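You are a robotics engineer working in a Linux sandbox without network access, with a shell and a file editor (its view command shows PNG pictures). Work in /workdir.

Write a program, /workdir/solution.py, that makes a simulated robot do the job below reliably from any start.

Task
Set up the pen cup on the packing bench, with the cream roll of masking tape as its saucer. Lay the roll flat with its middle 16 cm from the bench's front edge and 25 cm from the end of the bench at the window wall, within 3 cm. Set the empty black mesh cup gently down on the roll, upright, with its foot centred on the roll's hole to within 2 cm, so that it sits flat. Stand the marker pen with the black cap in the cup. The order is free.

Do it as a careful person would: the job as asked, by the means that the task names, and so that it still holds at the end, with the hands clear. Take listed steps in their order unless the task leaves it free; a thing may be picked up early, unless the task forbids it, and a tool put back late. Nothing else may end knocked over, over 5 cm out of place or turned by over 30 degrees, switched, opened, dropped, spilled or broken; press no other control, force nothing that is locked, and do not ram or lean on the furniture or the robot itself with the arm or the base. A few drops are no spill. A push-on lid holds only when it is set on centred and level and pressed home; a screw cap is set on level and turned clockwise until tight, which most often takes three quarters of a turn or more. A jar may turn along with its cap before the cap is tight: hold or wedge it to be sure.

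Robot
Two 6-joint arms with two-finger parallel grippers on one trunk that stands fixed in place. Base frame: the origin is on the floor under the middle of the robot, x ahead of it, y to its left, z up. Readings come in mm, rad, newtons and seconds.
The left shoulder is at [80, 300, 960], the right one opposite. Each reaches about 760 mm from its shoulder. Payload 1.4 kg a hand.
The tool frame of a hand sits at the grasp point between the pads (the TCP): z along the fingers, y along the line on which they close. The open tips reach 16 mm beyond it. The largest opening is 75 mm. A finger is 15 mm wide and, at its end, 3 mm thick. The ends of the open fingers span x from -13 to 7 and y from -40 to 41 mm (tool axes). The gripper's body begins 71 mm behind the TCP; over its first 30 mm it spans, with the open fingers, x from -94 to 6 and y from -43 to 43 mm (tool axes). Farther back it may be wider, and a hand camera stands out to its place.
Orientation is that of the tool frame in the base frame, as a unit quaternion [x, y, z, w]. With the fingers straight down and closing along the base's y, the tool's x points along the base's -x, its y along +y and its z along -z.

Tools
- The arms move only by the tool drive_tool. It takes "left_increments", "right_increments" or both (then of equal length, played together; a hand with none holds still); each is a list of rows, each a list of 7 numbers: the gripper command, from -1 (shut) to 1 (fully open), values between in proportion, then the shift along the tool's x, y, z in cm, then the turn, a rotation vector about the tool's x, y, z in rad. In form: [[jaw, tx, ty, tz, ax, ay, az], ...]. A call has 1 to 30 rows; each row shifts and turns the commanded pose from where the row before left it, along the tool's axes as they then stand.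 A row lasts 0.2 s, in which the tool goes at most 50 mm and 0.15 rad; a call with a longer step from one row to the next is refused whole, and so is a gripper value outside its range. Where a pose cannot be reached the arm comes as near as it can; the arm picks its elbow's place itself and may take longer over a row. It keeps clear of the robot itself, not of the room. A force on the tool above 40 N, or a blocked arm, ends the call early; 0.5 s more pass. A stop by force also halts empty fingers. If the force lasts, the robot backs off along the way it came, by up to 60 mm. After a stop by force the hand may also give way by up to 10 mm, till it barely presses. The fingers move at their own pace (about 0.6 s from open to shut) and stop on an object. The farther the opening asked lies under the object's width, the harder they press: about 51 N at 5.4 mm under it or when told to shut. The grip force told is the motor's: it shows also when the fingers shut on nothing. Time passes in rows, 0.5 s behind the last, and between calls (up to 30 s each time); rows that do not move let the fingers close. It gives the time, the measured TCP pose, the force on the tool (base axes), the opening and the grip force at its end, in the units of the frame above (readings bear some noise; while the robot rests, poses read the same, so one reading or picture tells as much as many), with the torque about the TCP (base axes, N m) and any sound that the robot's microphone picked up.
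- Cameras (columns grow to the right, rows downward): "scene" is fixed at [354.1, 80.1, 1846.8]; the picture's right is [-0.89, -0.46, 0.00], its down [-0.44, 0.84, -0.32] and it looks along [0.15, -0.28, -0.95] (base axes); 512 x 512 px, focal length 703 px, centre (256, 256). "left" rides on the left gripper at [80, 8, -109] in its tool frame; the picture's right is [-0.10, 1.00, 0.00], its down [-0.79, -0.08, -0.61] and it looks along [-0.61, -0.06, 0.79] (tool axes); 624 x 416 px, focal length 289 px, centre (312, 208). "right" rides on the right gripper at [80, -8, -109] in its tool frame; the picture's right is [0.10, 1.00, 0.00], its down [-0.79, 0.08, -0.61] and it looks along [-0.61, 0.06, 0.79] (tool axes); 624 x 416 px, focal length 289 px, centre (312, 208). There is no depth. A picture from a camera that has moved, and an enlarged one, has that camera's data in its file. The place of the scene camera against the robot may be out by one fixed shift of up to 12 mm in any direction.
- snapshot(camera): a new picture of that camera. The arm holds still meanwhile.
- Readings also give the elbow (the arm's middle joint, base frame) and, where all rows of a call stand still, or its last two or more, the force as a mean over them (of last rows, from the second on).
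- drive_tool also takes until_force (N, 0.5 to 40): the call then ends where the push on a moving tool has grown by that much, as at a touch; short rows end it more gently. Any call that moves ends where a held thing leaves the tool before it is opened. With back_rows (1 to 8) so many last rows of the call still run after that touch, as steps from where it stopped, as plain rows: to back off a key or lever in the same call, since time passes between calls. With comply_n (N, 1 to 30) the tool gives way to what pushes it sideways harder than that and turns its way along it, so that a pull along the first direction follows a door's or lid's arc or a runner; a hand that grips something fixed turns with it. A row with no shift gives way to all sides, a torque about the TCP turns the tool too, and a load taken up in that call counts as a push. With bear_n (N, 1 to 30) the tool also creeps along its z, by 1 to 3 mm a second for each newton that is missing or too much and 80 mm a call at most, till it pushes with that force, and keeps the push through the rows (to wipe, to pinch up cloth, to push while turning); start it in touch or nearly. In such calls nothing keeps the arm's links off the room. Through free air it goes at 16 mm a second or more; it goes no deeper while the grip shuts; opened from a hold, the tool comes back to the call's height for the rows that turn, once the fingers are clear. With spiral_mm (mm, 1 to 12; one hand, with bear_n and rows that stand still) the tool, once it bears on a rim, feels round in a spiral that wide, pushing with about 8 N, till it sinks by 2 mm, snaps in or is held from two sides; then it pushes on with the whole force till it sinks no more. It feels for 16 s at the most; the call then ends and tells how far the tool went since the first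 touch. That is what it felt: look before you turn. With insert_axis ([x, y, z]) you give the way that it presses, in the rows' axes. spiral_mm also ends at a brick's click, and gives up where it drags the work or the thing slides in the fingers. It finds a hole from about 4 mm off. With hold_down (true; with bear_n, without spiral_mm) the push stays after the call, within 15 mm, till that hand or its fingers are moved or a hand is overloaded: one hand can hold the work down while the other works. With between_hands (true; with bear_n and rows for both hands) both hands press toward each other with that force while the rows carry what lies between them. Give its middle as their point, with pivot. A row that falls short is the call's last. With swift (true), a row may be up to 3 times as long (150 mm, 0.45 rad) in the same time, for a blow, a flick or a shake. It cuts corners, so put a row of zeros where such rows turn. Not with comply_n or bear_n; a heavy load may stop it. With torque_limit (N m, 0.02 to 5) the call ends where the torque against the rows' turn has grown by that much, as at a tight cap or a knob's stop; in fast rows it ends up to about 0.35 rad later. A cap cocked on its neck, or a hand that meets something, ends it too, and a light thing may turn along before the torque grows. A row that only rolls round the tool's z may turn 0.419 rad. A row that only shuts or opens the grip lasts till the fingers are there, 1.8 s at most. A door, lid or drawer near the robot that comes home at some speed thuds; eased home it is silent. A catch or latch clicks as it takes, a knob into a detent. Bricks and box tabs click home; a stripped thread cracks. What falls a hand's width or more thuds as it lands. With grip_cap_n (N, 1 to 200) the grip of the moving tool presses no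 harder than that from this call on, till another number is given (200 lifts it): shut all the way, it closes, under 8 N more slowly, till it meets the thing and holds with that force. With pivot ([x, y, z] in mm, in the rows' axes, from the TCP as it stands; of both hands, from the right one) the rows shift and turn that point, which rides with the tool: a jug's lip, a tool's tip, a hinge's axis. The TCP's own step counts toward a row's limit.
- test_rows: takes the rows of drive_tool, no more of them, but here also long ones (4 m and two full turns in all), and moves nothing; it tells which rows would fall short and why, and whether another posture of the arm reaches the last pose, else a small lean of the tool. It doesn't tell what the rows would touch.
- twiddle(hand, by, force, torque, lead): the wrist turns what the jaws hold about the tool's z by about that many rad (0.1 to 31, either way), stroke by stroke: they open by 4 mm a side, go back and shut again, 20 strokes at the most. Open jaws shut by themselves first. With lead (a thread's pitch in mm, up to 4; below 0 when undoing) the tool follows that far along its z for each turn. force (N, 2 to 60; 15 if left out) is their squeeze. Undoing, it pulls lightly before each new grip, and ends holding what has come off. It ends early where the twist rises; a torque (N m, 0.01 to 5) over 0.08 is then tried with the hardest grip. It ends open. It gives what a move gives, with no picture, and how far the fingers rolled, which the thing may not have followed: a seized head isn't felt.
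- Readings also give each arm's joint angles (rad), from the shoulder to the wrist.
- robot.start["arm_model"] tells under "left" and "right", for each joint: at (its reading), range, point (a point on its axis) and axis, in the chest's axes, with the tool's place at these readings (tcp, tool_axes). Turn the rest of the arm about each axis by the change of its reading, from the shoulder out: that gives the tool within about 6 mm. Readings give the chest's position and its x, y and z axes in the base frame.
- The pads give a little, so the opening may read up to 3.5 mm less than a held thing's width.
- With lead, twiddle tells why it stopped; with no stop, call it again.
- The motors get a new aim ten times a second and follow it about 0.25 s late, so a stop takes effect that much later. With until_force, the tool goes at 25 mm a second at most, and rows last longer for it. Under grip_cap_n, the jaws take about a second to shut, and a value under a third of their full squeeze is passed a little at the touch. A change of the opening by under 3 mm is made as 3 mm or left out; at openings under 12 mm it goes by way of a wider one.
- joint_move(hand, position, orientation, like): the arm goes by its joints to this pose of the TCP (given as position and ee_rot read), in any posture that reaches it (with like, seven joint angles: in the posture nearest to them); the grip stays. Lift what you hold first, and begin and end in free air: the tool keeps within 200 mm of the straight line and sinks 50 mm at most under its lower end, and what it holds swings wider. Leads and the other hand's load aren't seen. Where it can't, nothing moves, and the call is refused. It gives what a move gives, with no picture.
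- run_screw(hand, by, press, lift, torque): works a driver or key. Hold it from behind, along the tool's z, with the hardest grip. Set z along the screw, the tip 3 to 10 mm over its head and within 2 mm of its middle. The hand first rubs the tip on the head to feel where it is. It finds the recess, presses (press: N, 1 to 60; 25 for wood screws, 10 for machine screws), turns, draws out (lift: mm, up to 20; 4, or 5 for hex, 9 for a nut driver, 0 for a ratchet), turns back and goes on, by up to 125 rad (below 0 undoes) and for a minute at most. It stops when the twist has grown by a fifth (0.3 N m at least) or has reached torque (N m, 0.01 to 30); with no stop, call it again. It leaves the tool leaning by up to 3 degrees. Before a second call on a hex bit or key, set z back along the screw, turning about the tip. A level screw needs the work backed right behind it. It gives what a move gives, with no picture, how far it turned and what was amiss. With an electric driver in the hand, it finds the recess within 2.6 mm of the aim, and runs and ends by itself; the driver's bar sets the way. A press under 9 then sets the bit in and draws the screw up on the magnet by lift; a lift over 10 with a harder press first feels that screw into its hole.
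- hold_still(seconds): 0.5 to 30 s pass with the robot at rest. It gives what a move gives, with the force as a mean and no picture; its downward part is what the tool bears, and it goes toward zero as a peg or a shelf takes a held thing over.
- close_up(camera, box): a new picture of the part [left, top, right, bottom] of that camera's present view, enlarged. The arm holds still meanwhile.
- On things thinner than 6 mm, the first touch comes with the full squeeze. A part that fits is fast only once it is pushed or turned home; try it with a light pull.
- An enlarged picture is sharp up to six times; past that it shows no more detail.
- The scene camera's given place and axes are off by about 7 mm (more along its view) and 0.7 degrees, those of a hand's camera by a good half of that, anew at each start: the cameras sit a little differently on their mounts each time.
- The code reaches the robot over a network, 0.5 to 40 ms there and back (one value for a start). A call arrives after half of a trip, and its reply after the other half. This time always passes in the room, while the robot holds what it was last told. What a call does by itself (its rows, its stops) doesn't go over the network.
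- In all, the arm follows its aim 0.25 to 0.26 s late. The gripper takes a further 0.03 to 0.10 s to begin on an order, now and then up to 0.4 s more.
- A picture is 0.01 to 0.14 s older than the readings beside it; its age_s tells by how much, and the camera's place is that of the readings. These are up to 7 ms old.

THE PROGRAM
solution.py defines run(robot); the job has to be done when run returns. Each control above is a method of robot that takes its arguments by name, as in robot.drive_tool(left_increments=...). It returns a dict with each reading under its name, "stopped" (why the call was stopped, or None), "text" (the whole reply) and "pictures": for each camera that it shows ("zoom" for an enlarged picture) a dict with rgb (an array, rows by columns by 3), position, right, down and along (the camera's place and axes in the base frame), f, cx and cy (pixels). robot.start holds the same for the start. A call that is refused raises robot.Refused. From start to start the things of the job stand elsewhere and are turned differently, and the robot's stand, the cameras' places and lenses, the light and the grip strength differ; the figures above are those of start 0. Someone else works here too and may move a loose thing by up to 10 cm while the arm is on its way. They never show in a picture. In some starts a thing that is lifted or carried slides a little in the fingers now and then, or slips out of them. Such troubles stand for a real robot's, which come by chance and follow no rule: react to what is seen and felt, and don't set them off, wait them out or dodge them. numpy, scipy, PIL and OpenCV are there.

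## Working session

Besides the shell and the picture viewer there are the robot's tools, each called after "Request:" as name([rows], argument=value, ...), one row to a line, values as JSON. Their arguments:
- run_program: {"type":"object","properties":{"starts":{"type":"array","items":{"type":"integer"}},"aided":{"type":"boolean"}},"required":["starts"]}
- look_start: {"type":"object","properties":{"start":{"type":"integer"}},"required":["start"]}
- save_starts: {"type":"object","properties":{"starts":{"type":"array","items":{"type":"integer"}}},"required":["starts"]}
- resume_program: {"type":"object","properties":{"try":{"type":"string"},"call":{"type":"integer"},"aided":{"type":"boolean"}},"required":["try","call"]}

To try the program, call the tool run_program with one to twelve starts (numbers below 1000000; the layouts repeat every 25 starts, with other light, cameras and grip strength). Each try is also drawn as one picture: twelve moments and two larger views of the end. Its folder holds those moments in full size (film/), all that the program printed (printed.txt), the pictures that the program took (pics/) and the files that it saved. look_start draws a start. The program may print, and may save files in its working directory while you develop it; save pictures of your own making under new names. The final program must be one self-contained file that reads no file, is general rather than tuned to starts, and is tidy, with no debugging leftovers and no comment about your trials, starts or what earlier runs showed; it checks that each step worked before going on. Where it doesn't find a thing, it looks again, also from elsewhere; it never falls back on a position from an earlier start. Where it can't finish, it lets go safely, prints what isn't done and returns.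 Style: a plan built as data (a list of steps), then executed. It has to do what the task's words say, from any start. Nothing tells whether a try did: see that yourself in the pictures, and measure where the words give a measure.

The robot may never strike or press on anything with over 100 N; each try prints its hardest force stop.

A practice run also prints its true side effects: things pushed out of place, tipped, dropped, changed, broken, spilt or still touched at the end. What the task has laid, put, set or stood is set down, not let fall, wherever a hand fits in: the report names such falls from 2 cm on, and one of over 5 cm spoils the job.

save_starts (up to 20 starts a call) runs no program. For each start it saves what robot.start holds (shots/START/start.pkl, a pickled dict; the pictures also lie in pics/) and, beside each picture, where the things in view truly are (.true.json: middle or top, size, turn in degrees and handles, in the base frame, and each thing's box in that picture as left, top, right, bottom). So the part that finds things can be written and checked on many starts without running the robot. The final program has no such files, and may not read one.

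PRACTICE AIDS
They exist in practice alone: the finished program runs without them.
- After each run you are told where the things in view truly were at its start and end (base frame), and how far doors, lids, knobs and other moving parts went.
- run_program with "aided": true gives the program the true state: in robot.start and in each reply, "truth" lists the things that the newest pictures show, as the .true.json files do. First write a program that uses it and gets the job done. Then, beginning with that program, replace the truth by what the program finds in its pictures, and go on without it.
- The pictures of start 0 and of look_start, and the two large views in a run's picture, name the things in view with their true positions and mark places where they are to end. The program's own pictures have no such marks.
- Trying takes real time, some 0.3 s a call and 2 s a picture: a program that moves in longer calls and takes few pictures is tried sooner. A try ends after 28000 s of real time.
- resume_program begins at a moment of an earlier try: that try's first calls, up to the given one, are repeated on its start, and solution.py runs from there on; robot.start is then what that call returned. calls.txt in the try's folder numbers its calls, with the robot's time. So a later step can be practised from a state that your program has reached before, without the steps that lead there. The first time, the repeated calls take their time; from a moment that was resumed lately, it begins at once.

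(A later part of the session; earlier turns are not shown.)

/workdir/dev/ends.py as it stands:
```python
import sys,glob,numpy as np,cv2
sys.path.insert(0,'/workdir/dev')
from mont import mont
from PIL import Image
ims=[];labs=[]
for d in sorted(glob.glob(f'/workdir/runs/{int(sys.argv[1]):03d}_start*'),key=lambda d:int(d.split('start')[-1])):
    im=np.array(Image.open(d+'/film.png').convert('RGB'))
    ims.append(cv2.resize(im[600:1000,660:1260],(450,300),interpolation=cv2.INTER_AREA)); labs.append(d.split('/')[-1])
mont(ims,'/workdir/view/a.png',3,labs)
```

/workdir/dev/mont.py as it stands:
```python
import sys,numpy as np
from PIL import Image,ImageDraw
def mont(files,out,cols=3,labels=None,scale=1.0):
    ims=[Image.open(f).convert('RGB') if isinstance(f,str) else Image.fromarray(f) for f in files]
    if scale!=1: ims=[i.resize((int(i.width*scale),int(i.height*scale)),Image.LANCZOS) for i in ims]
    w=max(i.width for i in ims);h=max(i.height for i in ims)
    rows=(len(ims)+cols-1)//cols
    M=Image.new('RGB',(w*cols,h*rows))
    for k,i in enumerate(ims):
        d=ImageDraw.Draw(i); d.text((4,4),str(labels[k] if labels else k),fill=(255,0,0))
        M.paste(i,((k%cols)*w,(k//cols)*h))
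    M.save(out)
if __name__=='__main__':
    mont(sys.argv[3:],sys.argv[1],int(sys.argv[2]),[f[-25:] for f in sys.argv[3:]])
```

View /workdir/view/a.png

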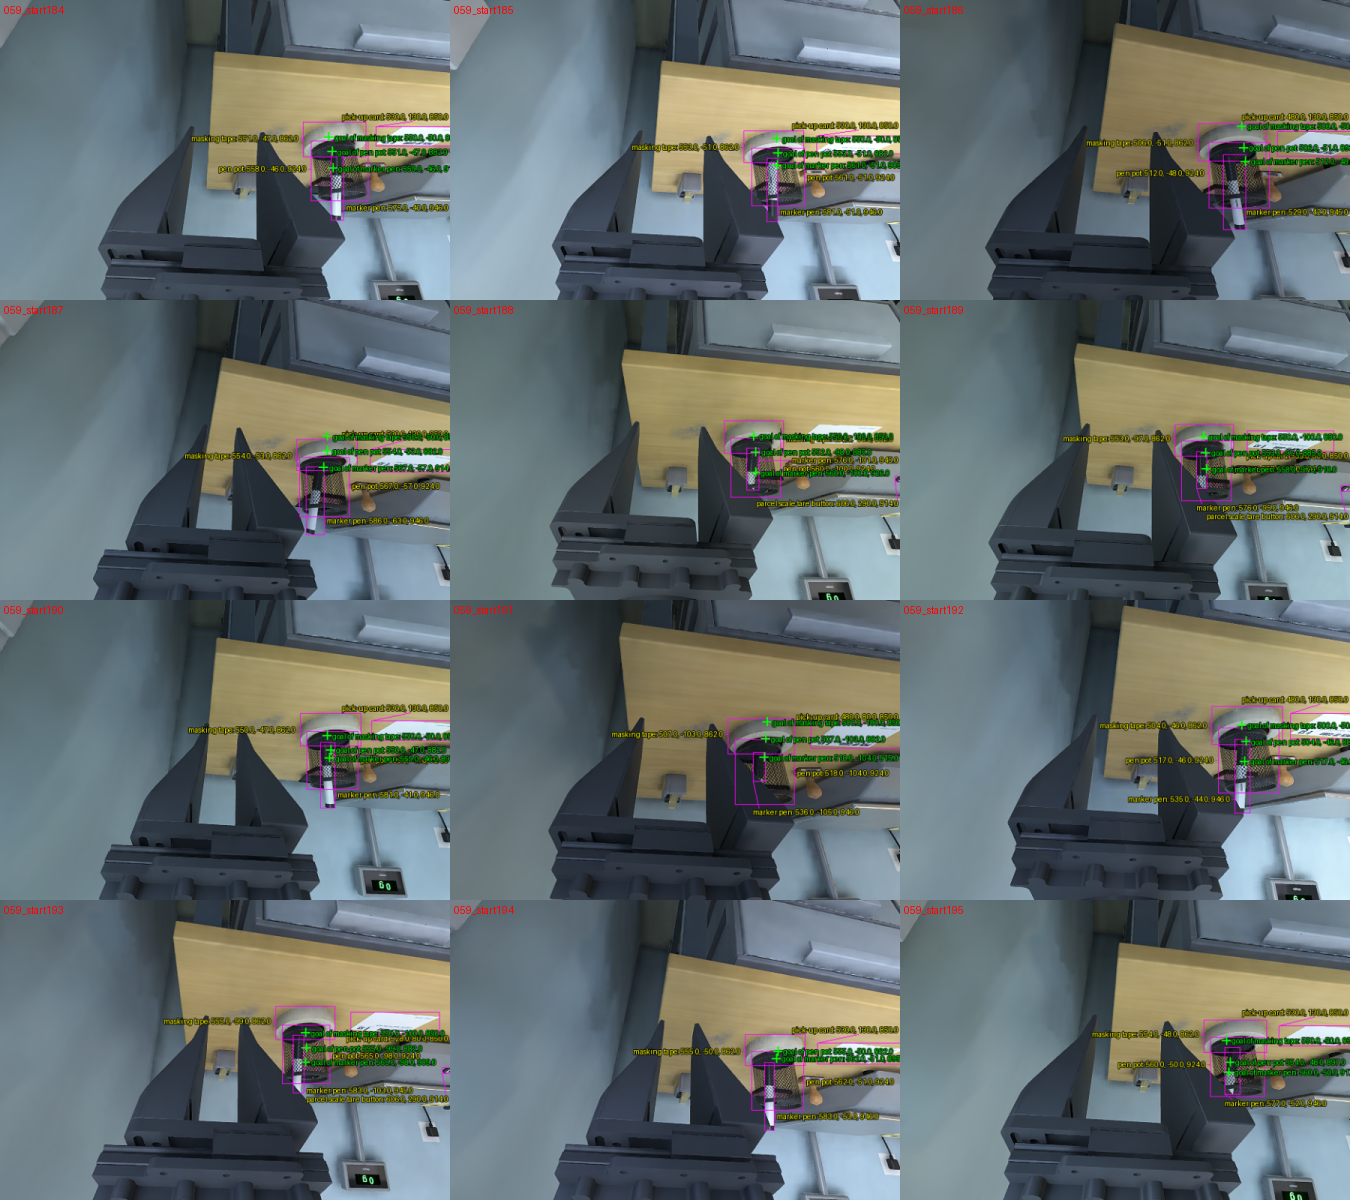

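Request:
run_program(starts=[196,197,198,199,200,201,202,203,204,205,206,207])

```text
start 196: the program ran to its end; ended at 175 s after 152 calls; force stops 0; side effects: none; picture: runs/060_start196/film.png
truly, at the start (base frame, mm): masking tape middle [459.0, -133.0, 862.0], turned 1.0 degrees; pen pot middle [585.0, -218.0, 899.0], turned -59.0 degrees; marker pen middle [366.0, 63.0, 859.0], turned 91.0 degrees; pick-up card middle [430.0, 130.0, 850.0], turned -86.0 degrees; rubber stamp middle [590.0, 150.0, 889.0], turned -82.0 degrees; parcel scale middle [705.0, 400.0, 1060.0], turned -90.0 degrees; tape dispenser middle [750.0, -180.0, 886.0], turned 0.0 degrees; top drawer middle [511.0, 30.0, 641.0], slid to 0.0 (shut 0.0, open 328.0); ink pad middle [754.0, 130.0, 857.0], turned -90.0 degrees
truly, at the end (base frame, mm): masking tape middle [452.0, -50.0, 862.0], turned 1.0 degrees; pen pot middle [462.0, -55.0, 924.0], turned -25.0 degrees; marker pen middle [482.0, -65.0, 946.0], turned -180.0 degrees; pick-up card middle [430.0, 130.0, 850.0], turned -86.0 degrees; rubber stamp middle [590.0, 150.0, 889.0], turned -82.0 degrees
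truly, parts that move: top drawer slides from 0 (shut) to 328 (open) mm: 0 at the start, 0 to 0 on the way, 0 at the end; parcel scale tare button slides from 0 (shut) to 2 (open) mm: -0 at the start, -0 to -0 on the way, -0 at the end; ink pad lid turns from 0 (shut) to 170 (open) degrees: 170 at the start, 170 to 170 on the way, 170 at the end
lay the roll at its place
set the cup on the roll
stand the pen in the cup
all done

start 197: the program ran to its end; ended at 191 s after 165 calls; force stops 0; side effects: none; picture: runs/060_start197/film.png
truly, at the start (base frame, mm): masking tape middle [540.0, -194.0, 862.0], turned -30.0 degrees; pen pot middle [700.0, -264.0, 899.0], turned 75.0 degrees; marker pen middle [437.0, 7.0, 859.0], turned 102.0 degrees; parcel scale tare button middle [606.0, 340.0, 914.0], slid to -0.0 (shut 0.0, open 2.0); pick-up card middle [530.0, 130.0, 850.0], turned -86.0 degrees; rubber stamp middle [690.0, 150.0, 889.0], turned -82.0 degrees; top drawer middle [611.0, 30.0, 641.0], slid to 0.0 (shut 0.0, open 328.0); parcel scale middle [805.0, 400.0, 1060.0], turned -90.0 degrees
truly, at the end (base frame, mm): masking tape middle [556.0, -51.0, 862.0], turned -17.0 degrees; pen pot middle [569.0, -59.0, 924.0], turned 92.0 degrees; marker pen middle [583.0, -66.0, 945.0], turned 152.0 degrees; parcel scale tare button middle [606.0, 340.0, 914.0], slid to -0.0 (shut 0.0, open 2.0); pick-up card middle [530.0, 130.0, 850.0], turned -86.0 degrees
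truly, parts that move: parcel scale tare button slides from 0 (shut) to 2 (open) mm: -0 at the start, -0 to -0 on the way, -0 at the end; top drawer slides from 0 (shut) to 328 (open) mm: 0 at the start, 0 to 0 on the way, 0 at the end; ink pad lid turns from 0 (shut) to 170 (open) degrees: 170 at the start, 170 to 170 on the way, 170 at the end; second drawer slides from 0 (shut) to 328 (open) mm: 0 at the start, 0 to 0 on the way, 0 at the end
lay the roll at its place
set the cup on the roll
stand the pen in the cup
all done

start 198: the program ran to its end; ended at 184 s after 163 calls; force stops 0; side effects: none; picture: runs/060_start198/film.png
truly, at the start (base frame, mm): masking tape middle [337.0, -169.0, 862.0], turned 180.0 degrees; pen pot middle [620.0, -78.0, 899.0], turned -129.0 degrees; marker pen middle [341.0, 81.0, 859.0], turned -95.0 degrees; pick-up card middle [430.0, 130.0, 850.0], turned -86.0 degrees; rubber stamp middle [590.0, 150.0, 889.0], turned -82.0 degrees; parcel scale middle [705.0, 400.0, 1060.0], turned -90.0 degrees; tape dispenser middle [750.0, -180.0, 886.0], turned 0.0 degrees; top drawer middle [511.0, 30.0, 641.0], slid to 0.0 (shut 0.0, open 328.0); ink pad middle [754.0, 130.0, 857.0], turned -90.0 degrees
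truly, at the end (base frame, mm): masking tape middle [453.0, -49.0, 862.0], turned -171.0 degrees; pen pot middle [461.0, -52.0, 924.0], turned -109.0 degrees; marker pen middle [480.0, -58.0, 946.0], turned 162.0 degrees; parcel scale tare button middle [506.0, 340.0, 914.0], slid to -0.0 (shut 0.0, open 2.0); pick-up card middle [430.0, 130.0, 850.0], turned -86.0 degrees; rubber stamp middle [590.0, 150.0, 889.0], turned -82.0 degrees; parcel scale middle [705.0, 400.0, 1060.0], turned -90.0 degrees
truly, parts that move: top drawer slides from 0 (shut) to 328 (open) mm: 0 at the start, 0 to 0 on the way, 0 at the end; parcel scale tare button slides from 0 (shut) to 2 (open) mm: -0 at the start, -0 to -0 on the way, -0 at the end; ink pad lid turns from 0 (shut) to 170 (open) degrees: 170 at the start, 170 to 170 on the way, 170 at the end; second drawer slides from 0 (shut) to 328 (open) mm: 0 at the start, 0 to 0 on the way, 0 at the end
lay the roll at its place
set the cup on the roll
the cup has been moved by 74 mm
stand the pen in the cup
all done

start 199: the program ran to its end; ended at 181 s after 160 calls; force stops 0; side effects: none; picture: runs/060_start199/film.png
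truly, at the start (base frame, mm): masking tape middle [433.0, -184.0, 862.0], turned -94.0 degrees; pen pot middle [676.0, -41.0, 899.0], turned 24.0 degrees; marker pen middle [429.0, -27.0, 859.0], turned 112.0 degrees; pick-up card middle [530.0, 130.0, 850.0], turned -86.0 degrees; rubber stamp middle [690.0, 150.0, 889.0], turned -82.0 degrees; top drawer middle [611.0, 30.0, 641.0], slid to 0.0 (shut 0.0, open 328.0); parcel scale middle [805.0, 400.0, 1060.0], turned -90.0 degrees
truly, at the end (base frame, mm): masking tape middle [552.0, -48.0, 862.0], turned -85.0 degrees; pen pot middle [557.0, -49.0, 924.0], turned 18.0 degrees; marker pen middle [574.0, -51.0, 945.0], turned 163.0 degrees; pick-up card middle [530.0, 130.0, 850.0], turned -86.0 degrees
truly, parts that move: top drawer slides from 0 (shut) to 328 (open) mm: 0 at the start, 0 to 0 on the way, 0 at the end; parcel scale tare button slides from 0 (shut) to 2 (open) mm: -0 at the start, -0 to -0 on the way, -0 at the end; ink pad lid turns from 0 (shut) to 170 (open) degrees: 170 at the start, 170 to 170 on the way, 170 at the end; second drawer slides from 0 (shut) to 328 (open) mm: 0 at the start, 0 to 0 on the way, 0 at the end
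lay the roll at its place
the roll has been moved by 94 mm
set the cup on the roll
stand the pen in the cup
all done

start 200: the program ran to its end; ended at 174 s after 150 calls; force stops 0; side effects: none; picture: runs/060_start200/film.png
truly, at the start (base frame, mm): masking tape middle [522.0, -182.0, 862.0], turned -156.0 degrees; pen pot middle [665.0, -205.0, 899.0], turned 38.0 degrees; marker pen middle [406.0, -24.0, 859.0], turned -87.0 degrees; parcel scale tare button middle [606.0, 340.0, 914.0], slid to -0.0 (shut 0.0, open 2.0); pick-up card middle [530.0, 130.0, 850.0], turned -86.0 degrees; rubber stamp middle [690.0, 150.0, 889.0], turned -82.0 degrees; top drawer middle [611.0, 30.0, 641.0], slid to 0.0 (shut 0.0, open 328.0); parcel scale middle [805.0, 400.0, 1060.0], turned -90.0 degrees
truly, at the end (base frame, mm): masking tape middle [554.0, -48.0, 862.0], turned -143.0 degrees; pen pot middle [562.0, -53.0, 924.0], turned 52.0 degrees; marker pen middle [579.0, -59.0, 946.0], turned 148.0 degrees; parcel scale tare button middle [606.0, 340.0, 914.0], slid to -0.0 (shut 0.0, open 2.0); pick-up card middle [530.0, 130.0, 850.0], turned -86.0 degrees
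truly, parts that move: parcel scale tare button slides from 0 (shut) to 2 (open) mm: -0 at the start, -0 to -0 on the way, -0 at the end; top drawer slides from 0 (shut) to 328 (open) mm: 0 at the start, 0 to 0 on the way, 0 at the end; ink pad lid turns from 0 (shut) to 170 (open) degrees: 170 at the start, 170 to 170 on the way, 170 at the end; second drawer slides from 0 (shut) to 328 (open) mm: 0 at the start, 0 to 0 on the way, 0 at the end
lay the roll at its place
set the cup on the roll
stand the pen in the cup
all done

start 201: the program ran to its end; ended at 214 s after 186 calls; force stops 0; side effects: none; picture: runs/060_start201/film.png
truly, at the start (base frame, mm): masking tape middle [393.0, -219.0, 862.0], turned -79.0 degrees; pen pot middle [655.0, -268.0, 899.0], turned -34.0 degrees; marker pen middle [382.0, -38.0, 859.0], turned 95.0 degrees; parcel scale tare button middle [556.0, 290.0, 914.0], slid to -0.0 (shut 0.0, open 2.0); pick-up card middle [480.0, 80.0, 850.0], turned -86.0 degrees; rubber stamp middle [640.0, 100.0, 889.0], turned -82.0 degrees; parcel scale middle [755.0, 350.0, 1060.0], turned -90.0 degrees; top drawer middle [561.0, -20.0, 641.0], slid to 0.0 (shut 0.0, open 328.0)
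truly, at the end (base frame, mm): masking tape middle [505.0, -101.0, 862.0], turned -75.0 degrees; pen pot middle [516.0, -99.0, 924.0], turned -18.0 degrees; marker pen middle [533.0, -93.0, 945.0], turned 31.0 degrees; parcel scale tare button middle [556.0, 290.0, 914.0], slid to -0.0 (shut 0.0, open 2.0); pick-up card middle [480.0, 80.0, 850.0], turned -86.0 degrees
truly, parts that move: parcel scale tare button slides from 0 (shut) to 2 (open) mm: -0 at the start, -0 to -0 on the way, -0 at the end; top drawer slides from 0 (shut) to 328 (open) mm: 0 at the start, 0 to 0 on the way, 0 at the end; ink pad lid turns from 0 (shut) to 170 (open) degrees: 170 at the start, 170 to 170 on the way, 170 at the end; second drawer slides from 0 (shut) to 328 (open) mm: 0 at the start, 0 to 0 on the way, 0 at the end
lay the roll at its place
set the cup on the roll
stand the pen in the cup
the right hand was stopped: stopped in row 9 (right hand): the held thing left the tool; the commanded pose is now the measured one
stand the pen in the cup
all done

start 202: the program ran to its end; ended at 170 s after 148 calls; force stops 0; side effects: none; picture: runs/060_start202/film.png
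truly, at the start (base frame, mm): masking tape middle [448.0, -105.0, 862.0], turned 60.0 degrees; pen pot middle [649.0, -257.0, 899.0], turned -130.0 degrees; marker pen middle [420.0, 70.0, 859.0], turned -96.0 degrees; pick-up card middle [530.0, 130.0, 850.0], turned -86.0 degrees; rubber stamp middle [690.0, 150.0, 889.0], turned -82.0 degrees; top drawer middle [611.0, 30.0, 641.0], slid to 0.0 (shut 0.0, open 328.0); parcel scale middle [805.0, 400.0, 1060.0], turned -90.0 degrees
truly, at the end (base frame, mm): masking tape middle [552.0, -46.0, 862.0], turned 65.0 degrees; pen pot middle [561.0, -51.0, 924.0], turned -115.0 degrees; marker pen middle [579.0, -60.0, 946.0], turned 169.0 degrees; pick-up card middle [530.0, 130.0, 850.0], turned -86.0 degrees
truly, parts that move: top drawer slides from 0 (shut) to 328 (open) mm: 0 at the start, 0 to 0 on the way, 0 at the end; parcel scale tare button slides from 0 (shut) to 2 (open) mm: -0 at the start, -0 to -0 on the way, -0 at the end; ink pad lid turns from 0 (shut) to 170 (open) degrees: 170 at the start, 170 to 170 on the way, 170 at the end; second drawer slides from 0 (shut) to 328 (open) mm: 0 at the start, 0 to 0 on the way, 0 at the end
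lay the roll at its place
set the cup on the roll
stand the pen in the cup
all done

start 203: the program ran to its end; ended at 171 s after 154 calls; force stops 0; side effects: none; picture: runs/060_start203/film.png
truly, at the start (base frame, mm): masking tape middle [517.0, -199.0, 862.0], turned -42.0 degrees; pen pot middle [705.0, -50.0, 899.0], turned -156.0 degrees; marker pen middle [434.0, 21.0, 859.0], turned 104.0 degrees; pick-up card middle [530.0, 130.0, 850.0], turned -86.0 degrees; rubber stamp middle [690.0, 150.0, 889.0], turned -82.0 degrees; top drawer middle [611.0, 30.0, 641.0], slid to 0.0 (shut 0.0, open 328.0); parcel scale middle [805.0, 400.0, 1060.0], turned -90.0 degrees
truly, at the end (base frame, mm): masking tape middle [553.0, -51.0, 862.0], turned -27.0 degrees; pen pot middle [560.0, -52.0, 924.0], turned -148.0 degrees; marker pen middle [577.0, -60.0, 946.0], turned 167.0 degrees; parcel scale tare button middle [606.0, 340.0, 914.0], slid to -0.0 (shut 0.0, open 2.0); pick-up card middle [530.0, 130.0, 850.0], turned -86.0 degrees
truly, parts that move: top drawer slides from 0 (shut) to 328 (open) mm: 0 at the start, 0 to 0 on the way, 0 at the end; parcel scale tare button slides from 0 (shut) to 2 (open) mm: -0 at the start, -0 to -0 on the way, -0 at the end; ink pad lid turns from 0 (shut) to 170 (open) degrees: 170 at the start, 170 to 170 on the way, 170 at the end; second drawer slides from 0 (shut) to 328 (open) mm: 0 at the start, 0 to 0 on the way, 0 at the end
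lay the roll at its place
set the cup on the roll
stand the pen in the cup
all done

start 204: the program ran to its end; ended at 175 s after 154 calls; force stops 0; side effects: none; picture: runs/060_start204/film.png
truly, at the start (base frame, mm): masking tape middle [490.0, -133.0, 862.0], turned 3.0 degrees; pen pot middle [679.0, -91.0, 899.0], turned -10.0 degrees; marker pen middle [360.0, -28.0, 859.0], turned -88.0 degrees; parcel scale tare button middle [506.0, 340.0, 914.0], slid to -0.0 (shut 0.0, open 2.0); pick-up card middle [430.0, 130.0, 850.0], turned -86.0 degrees; rubber stamp middle [590.0, 150.0, 889.0], turned -82.0 degrees; parcel scale middle [705.0, 400.0, 1060.0], turned -90.0 degrees; tape dispenser middle [750.0, -180.0, 886.0], turned 0.0 degrees; ink pad middle [754.0, 130.0, 857.0], turned -90.0 degrees
truly, at the end (base frame, mm): masking tape middle [452.0, -50.0, 862.0], turned 8.0 degrees; pen pot middle [460.0, -47.0, 924.0], turned 2.0 degrees; marker pen middle [478.0, -40.0, 946.0], turned -163.0 degrees; parcel scale tare button middle [506.0, 340.0, 914.0], slid to -0.0 (shut 0.0, open 2.0); pick-up card middle [430.0, 130.0, 850.0], turned -86.0 degrees; rubber stamp middle [590.0, 150.0, 889.0], turned -82.0 degrees; parcel scale middle [705.0, 400.0, 1060.0], turned -90.0 degrees
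truly, parts that move: parcel scale tare button slides from 0 (shut) to 2 (open) mm: -0 at the start, -0 to -0 on the way, -0 at the end; ink pad lid turns from 0 (shut) to 170 (open) degrees: 170 at the start, 170 to 170 on the way, 170 at the end
lay the roll at its place
set the cup on the roll
the cup has been moved by 58 mm
the cup has been moved by 21 mm
stand the pen in the cup
all done

start 205: the program ran to its end; ended at 185 s after 157 calls; force stops 0; side effects: none; picture: runs/060_start205/film.png
truly, at the start (base frame, mm): masking tape middle [529.0, -244.0, 862.0], turned -68.0 degrees; pen pot middle [710.0, -66.0, 899.0], turned -152.0 degrees; marker pen middle [420.0, 47.0, 859.0], turned -114.0 degrees; pick-up card middle [530.0, 130.0, 850.0], turned -86.0 degrees; rubber stamp middle [690.0, 150.0, 889.0], turned -82.0 degrees; top drawer middle [611.0, 30.0, 641.0], slid to 0.0 (shut 0.0, open 328.0); parcel scale middle [805.0, 400.0, 1060.0], turned -90.0 degrees
truly, at the end (base frame, mm): masking tape middle [552.0, -49.0, 862.0], turned -47.0 degrees; pen pot middle [558.0, -43.0, 924.0], turned -156.0 degrees; marker pen middle [575.0, -33.0, 945.0], turned -137.0 degrees; pick-up card middle [530.0, 130.0, 850.0], turned -86.0 degrees
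truly, parts that move: top drawer slides from 0 (shut) to 328 (open) mm: 0 at the start, 0 to 0 on the way, 0 at the end; ink pad lid turns from 0 (shut) to 170 (open) degrees: 170 at the start, 170 to 170 on the way, 170 at the end; parcel scale tare button slides from 0 (shut) to 2 (open) mm: -0 at the start, -0 to -0 on the way, -0 at the end; second drawer slides from 0 (shut) to 328 (open) mm: 0 at the start, 0 to 0 on the way, 0 at the end
lay the roll at its place
set the cup on the roll
stand the pen in the cup
the pen has been moved by 95 mm
all done

start 206: the program ran to its end; ended at 177 s after 157 calls; force stops 0; side effects: none; picture: runs/060_start206/film.png
truly, at the start (base frame, mm): masking tape middle [492.0, -236.0, 862.0], turned -83.0 degrees; pen pot middle [679.0, -89.0, 899.0], turned 117.0 degrees; marker pen middle [426.0, -3.0, 859.0], turned 96.0 degrees; pick-up card middle [530.0, 130.0, 850.0], turned -86.0 degrees; rubber stamp middle [690.0, 150.0, 889.0], turned -82.0 degrees; top drawer middle [611.0, 30.0, 641.0], slid to 0.0 (shut 0.0, open 328.0); parcel scale middle [805.0, 400.0, 1060.0], turned -90.0 degrees
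truly, at the end (base frame, mm): masking tape middle [555.0, -49.0, 862.0], turned -56.0 degrees; pen pot middle [564.0, -49.0, 924.0], turned 124.0 degrees; marker pen middle [582.0, -46.0, 945.0], turned -178.0 degrees; parcel scale tare button middle [606.0, 340.0, 914.0], slid to -0.0 (shut 0.0, open 2.0); pick-up card middle [530.0, 130.0, 850.0], turned -86.0 degrees
truly, parts that move: top drawer slides from 0 (shut) to 328 (open) mm: 0 at the start, 0 to 0 on the way, 0 at the end; parcel scale tare button slides from 0 (shut) to 2 (open) mm: -0 at the start, -0 to -0 on the way, -0 at the end; ink pad lid turns from 0 (shut) to 170 (open) degrees: 170 at the start, 170 to 170 on the way, 170 at the end; second drawer slides from 0 (shut) to 328 (open) mm: 0 at the start, 0 to 0 on the way, 0 at the end
lay the roll at its place
set the cup on the roll
stand the pen in the cup
all done

start 207: the program ran to its end; ended at 184 s after 152 calls; force stops 0; side effects: none; picture: runs/060_start207/film.png
truly, at the start (base frame, mm): masking tape middle [527.0, -220.0, 862.0], turned -92.0 degrees; pen pot middle [710.0, -45.0, 899.0], turned -83.0 degrees; marker pen middle [449.0, 10.0, 859.0], turned 71.0 degrees; parcel scale tare button middle [606.0, 340.0, 914.0], slid to -0.0 (shut 0.0, open 2.0); pick-up card middle [530.0, 130.0, 850.0], turned -86.0 degrees; rubber stamp middle [690.0, 150.0, 889.0], turned -82.0 degrees; top drawer middle [611.0, 30.0, 641.0], slid to 0.0 (shut 0.0, open 328.0); parcel scale middle [805.0, 400.0, 1060.0], turned -90.0 degrees
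truly, at the end (base frame, mm): masking tape middle [552.0, -50.0, 862.0], turned -79.0 degrees; pen pot middle [561.0, -48.0, 924.0], turned -113.0 degrees; marker pen middle [583.0, -46.0, 946.0], turned -157.0 degrees; parcel scale tare button middle [606.0, 340.0, 914.0], slid to -0.0 (shut 0.0, open 2.0); pick-up card middle [530.0, 130.0, 850.0], turned -86.0 degrees
truly, parts that move: parcel scale tare button slides from 0 (shut) to 2 (open) mm: -0 at the start, -0 to -0 on the way, -0 at the end; top drawer slides from 0 (shut) to 328 (open) mm: 0 at the start, 0 to 0 on the way, 0 at the end; ink pad lid turns from 0 (shut) to 170 (open) degrees: 170 at the start, 170 to 170 on the way, 170 at the end; second drawer slides from 0 (shut) to 328 (open) mm: 0 at the start, 0 to 0 on the way, 0 at the end
lay the roll at its place
set the cup on the roll
stand the pen in the cup
all done
```

```bash
cd /workdir && python3 dev/ends.py 060 && cmp solution.py good_059.py && echo same && python3 -m pyflakes solution.py 2>&1 | head -5; grep -n -i -E "open\(|truth|pickle|\.json|imwrite|start ?[0-9]|trial|debug|TODO" solution.py | head; sed -n 1,20p solution.py
```

```text
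same
python3.13: No module named pyflakes
"""Lays the tape roll at its place on the bench, sets the mesh cup on it and stands the marker in the cup.

Things are found by fitting their outlines to the pictures. All places are kept as the scene camera sees
them; each hand learns from its own camera how its readings differ from that. Lengths are in mm.
"""
import copy
from dataclasses import dataclass
from itertools import product
from typing import Callable

import cv2
import numpy as np
from scipy.spatial.transform import Rotation, Slerp

FROM_FRONT, FROM_END = 160.0, 250.0
BENCH_TOP, SLAB = 850.0, 28.0
UP = np.array([0.0, 0.0, 1.0])
DARK, BRIGHT, PALE, MESH = range(4)
RANDOM = np.random.default_rng(0)
```

View /workdir/view/a.png

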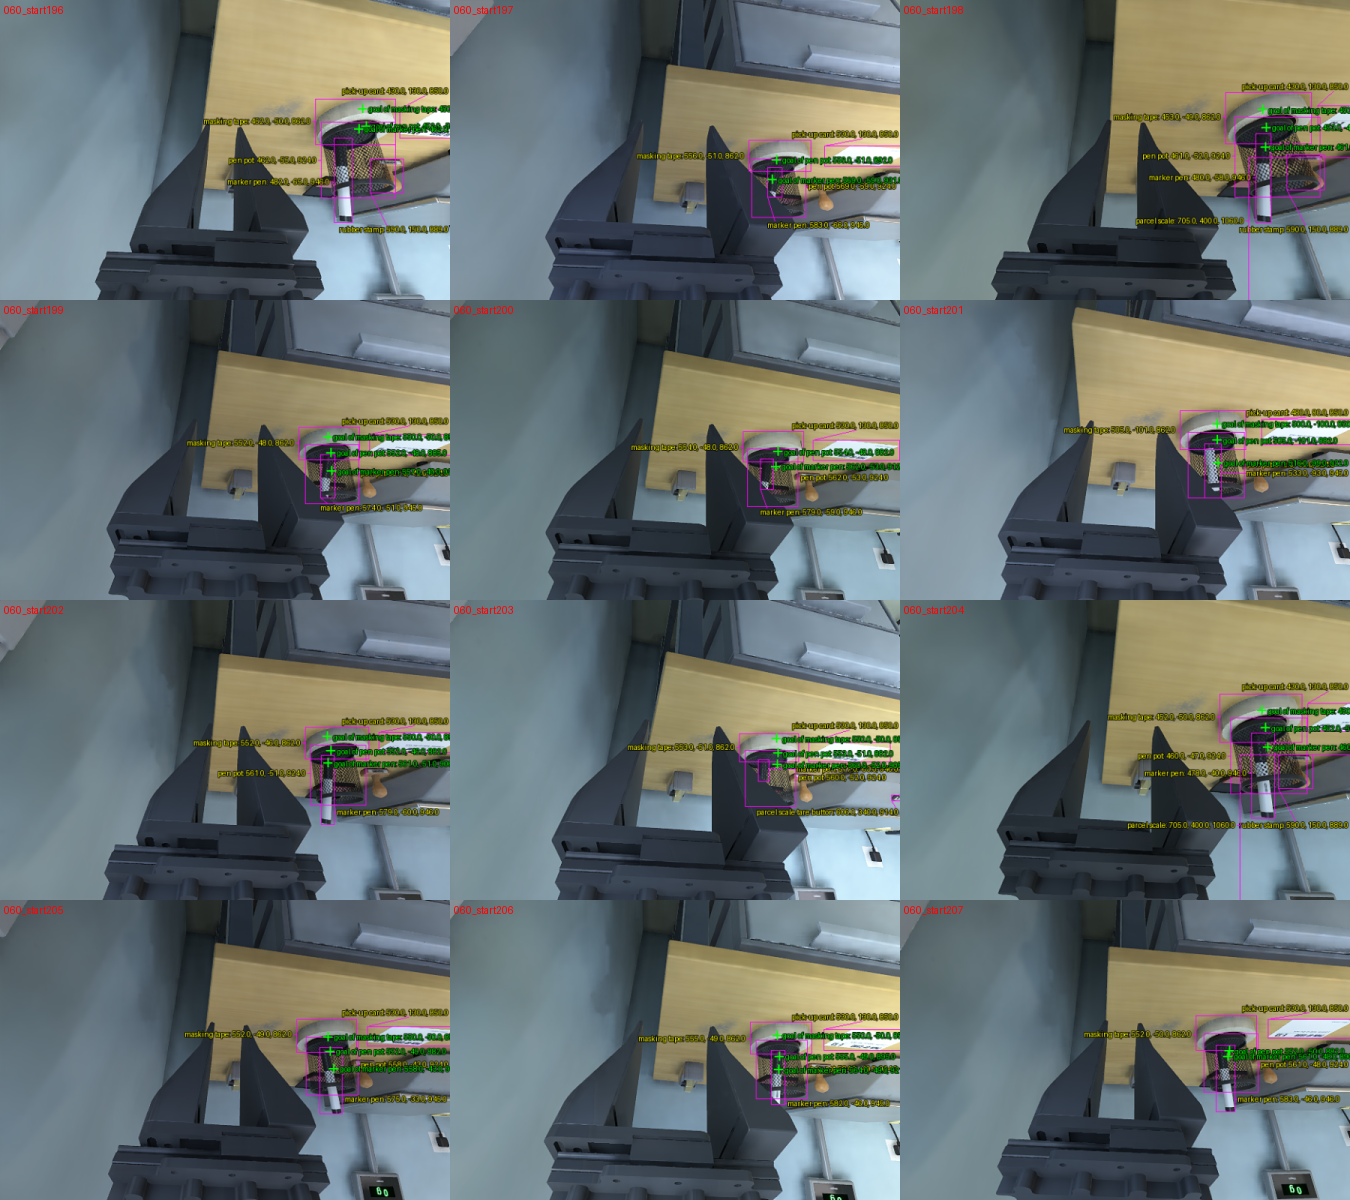

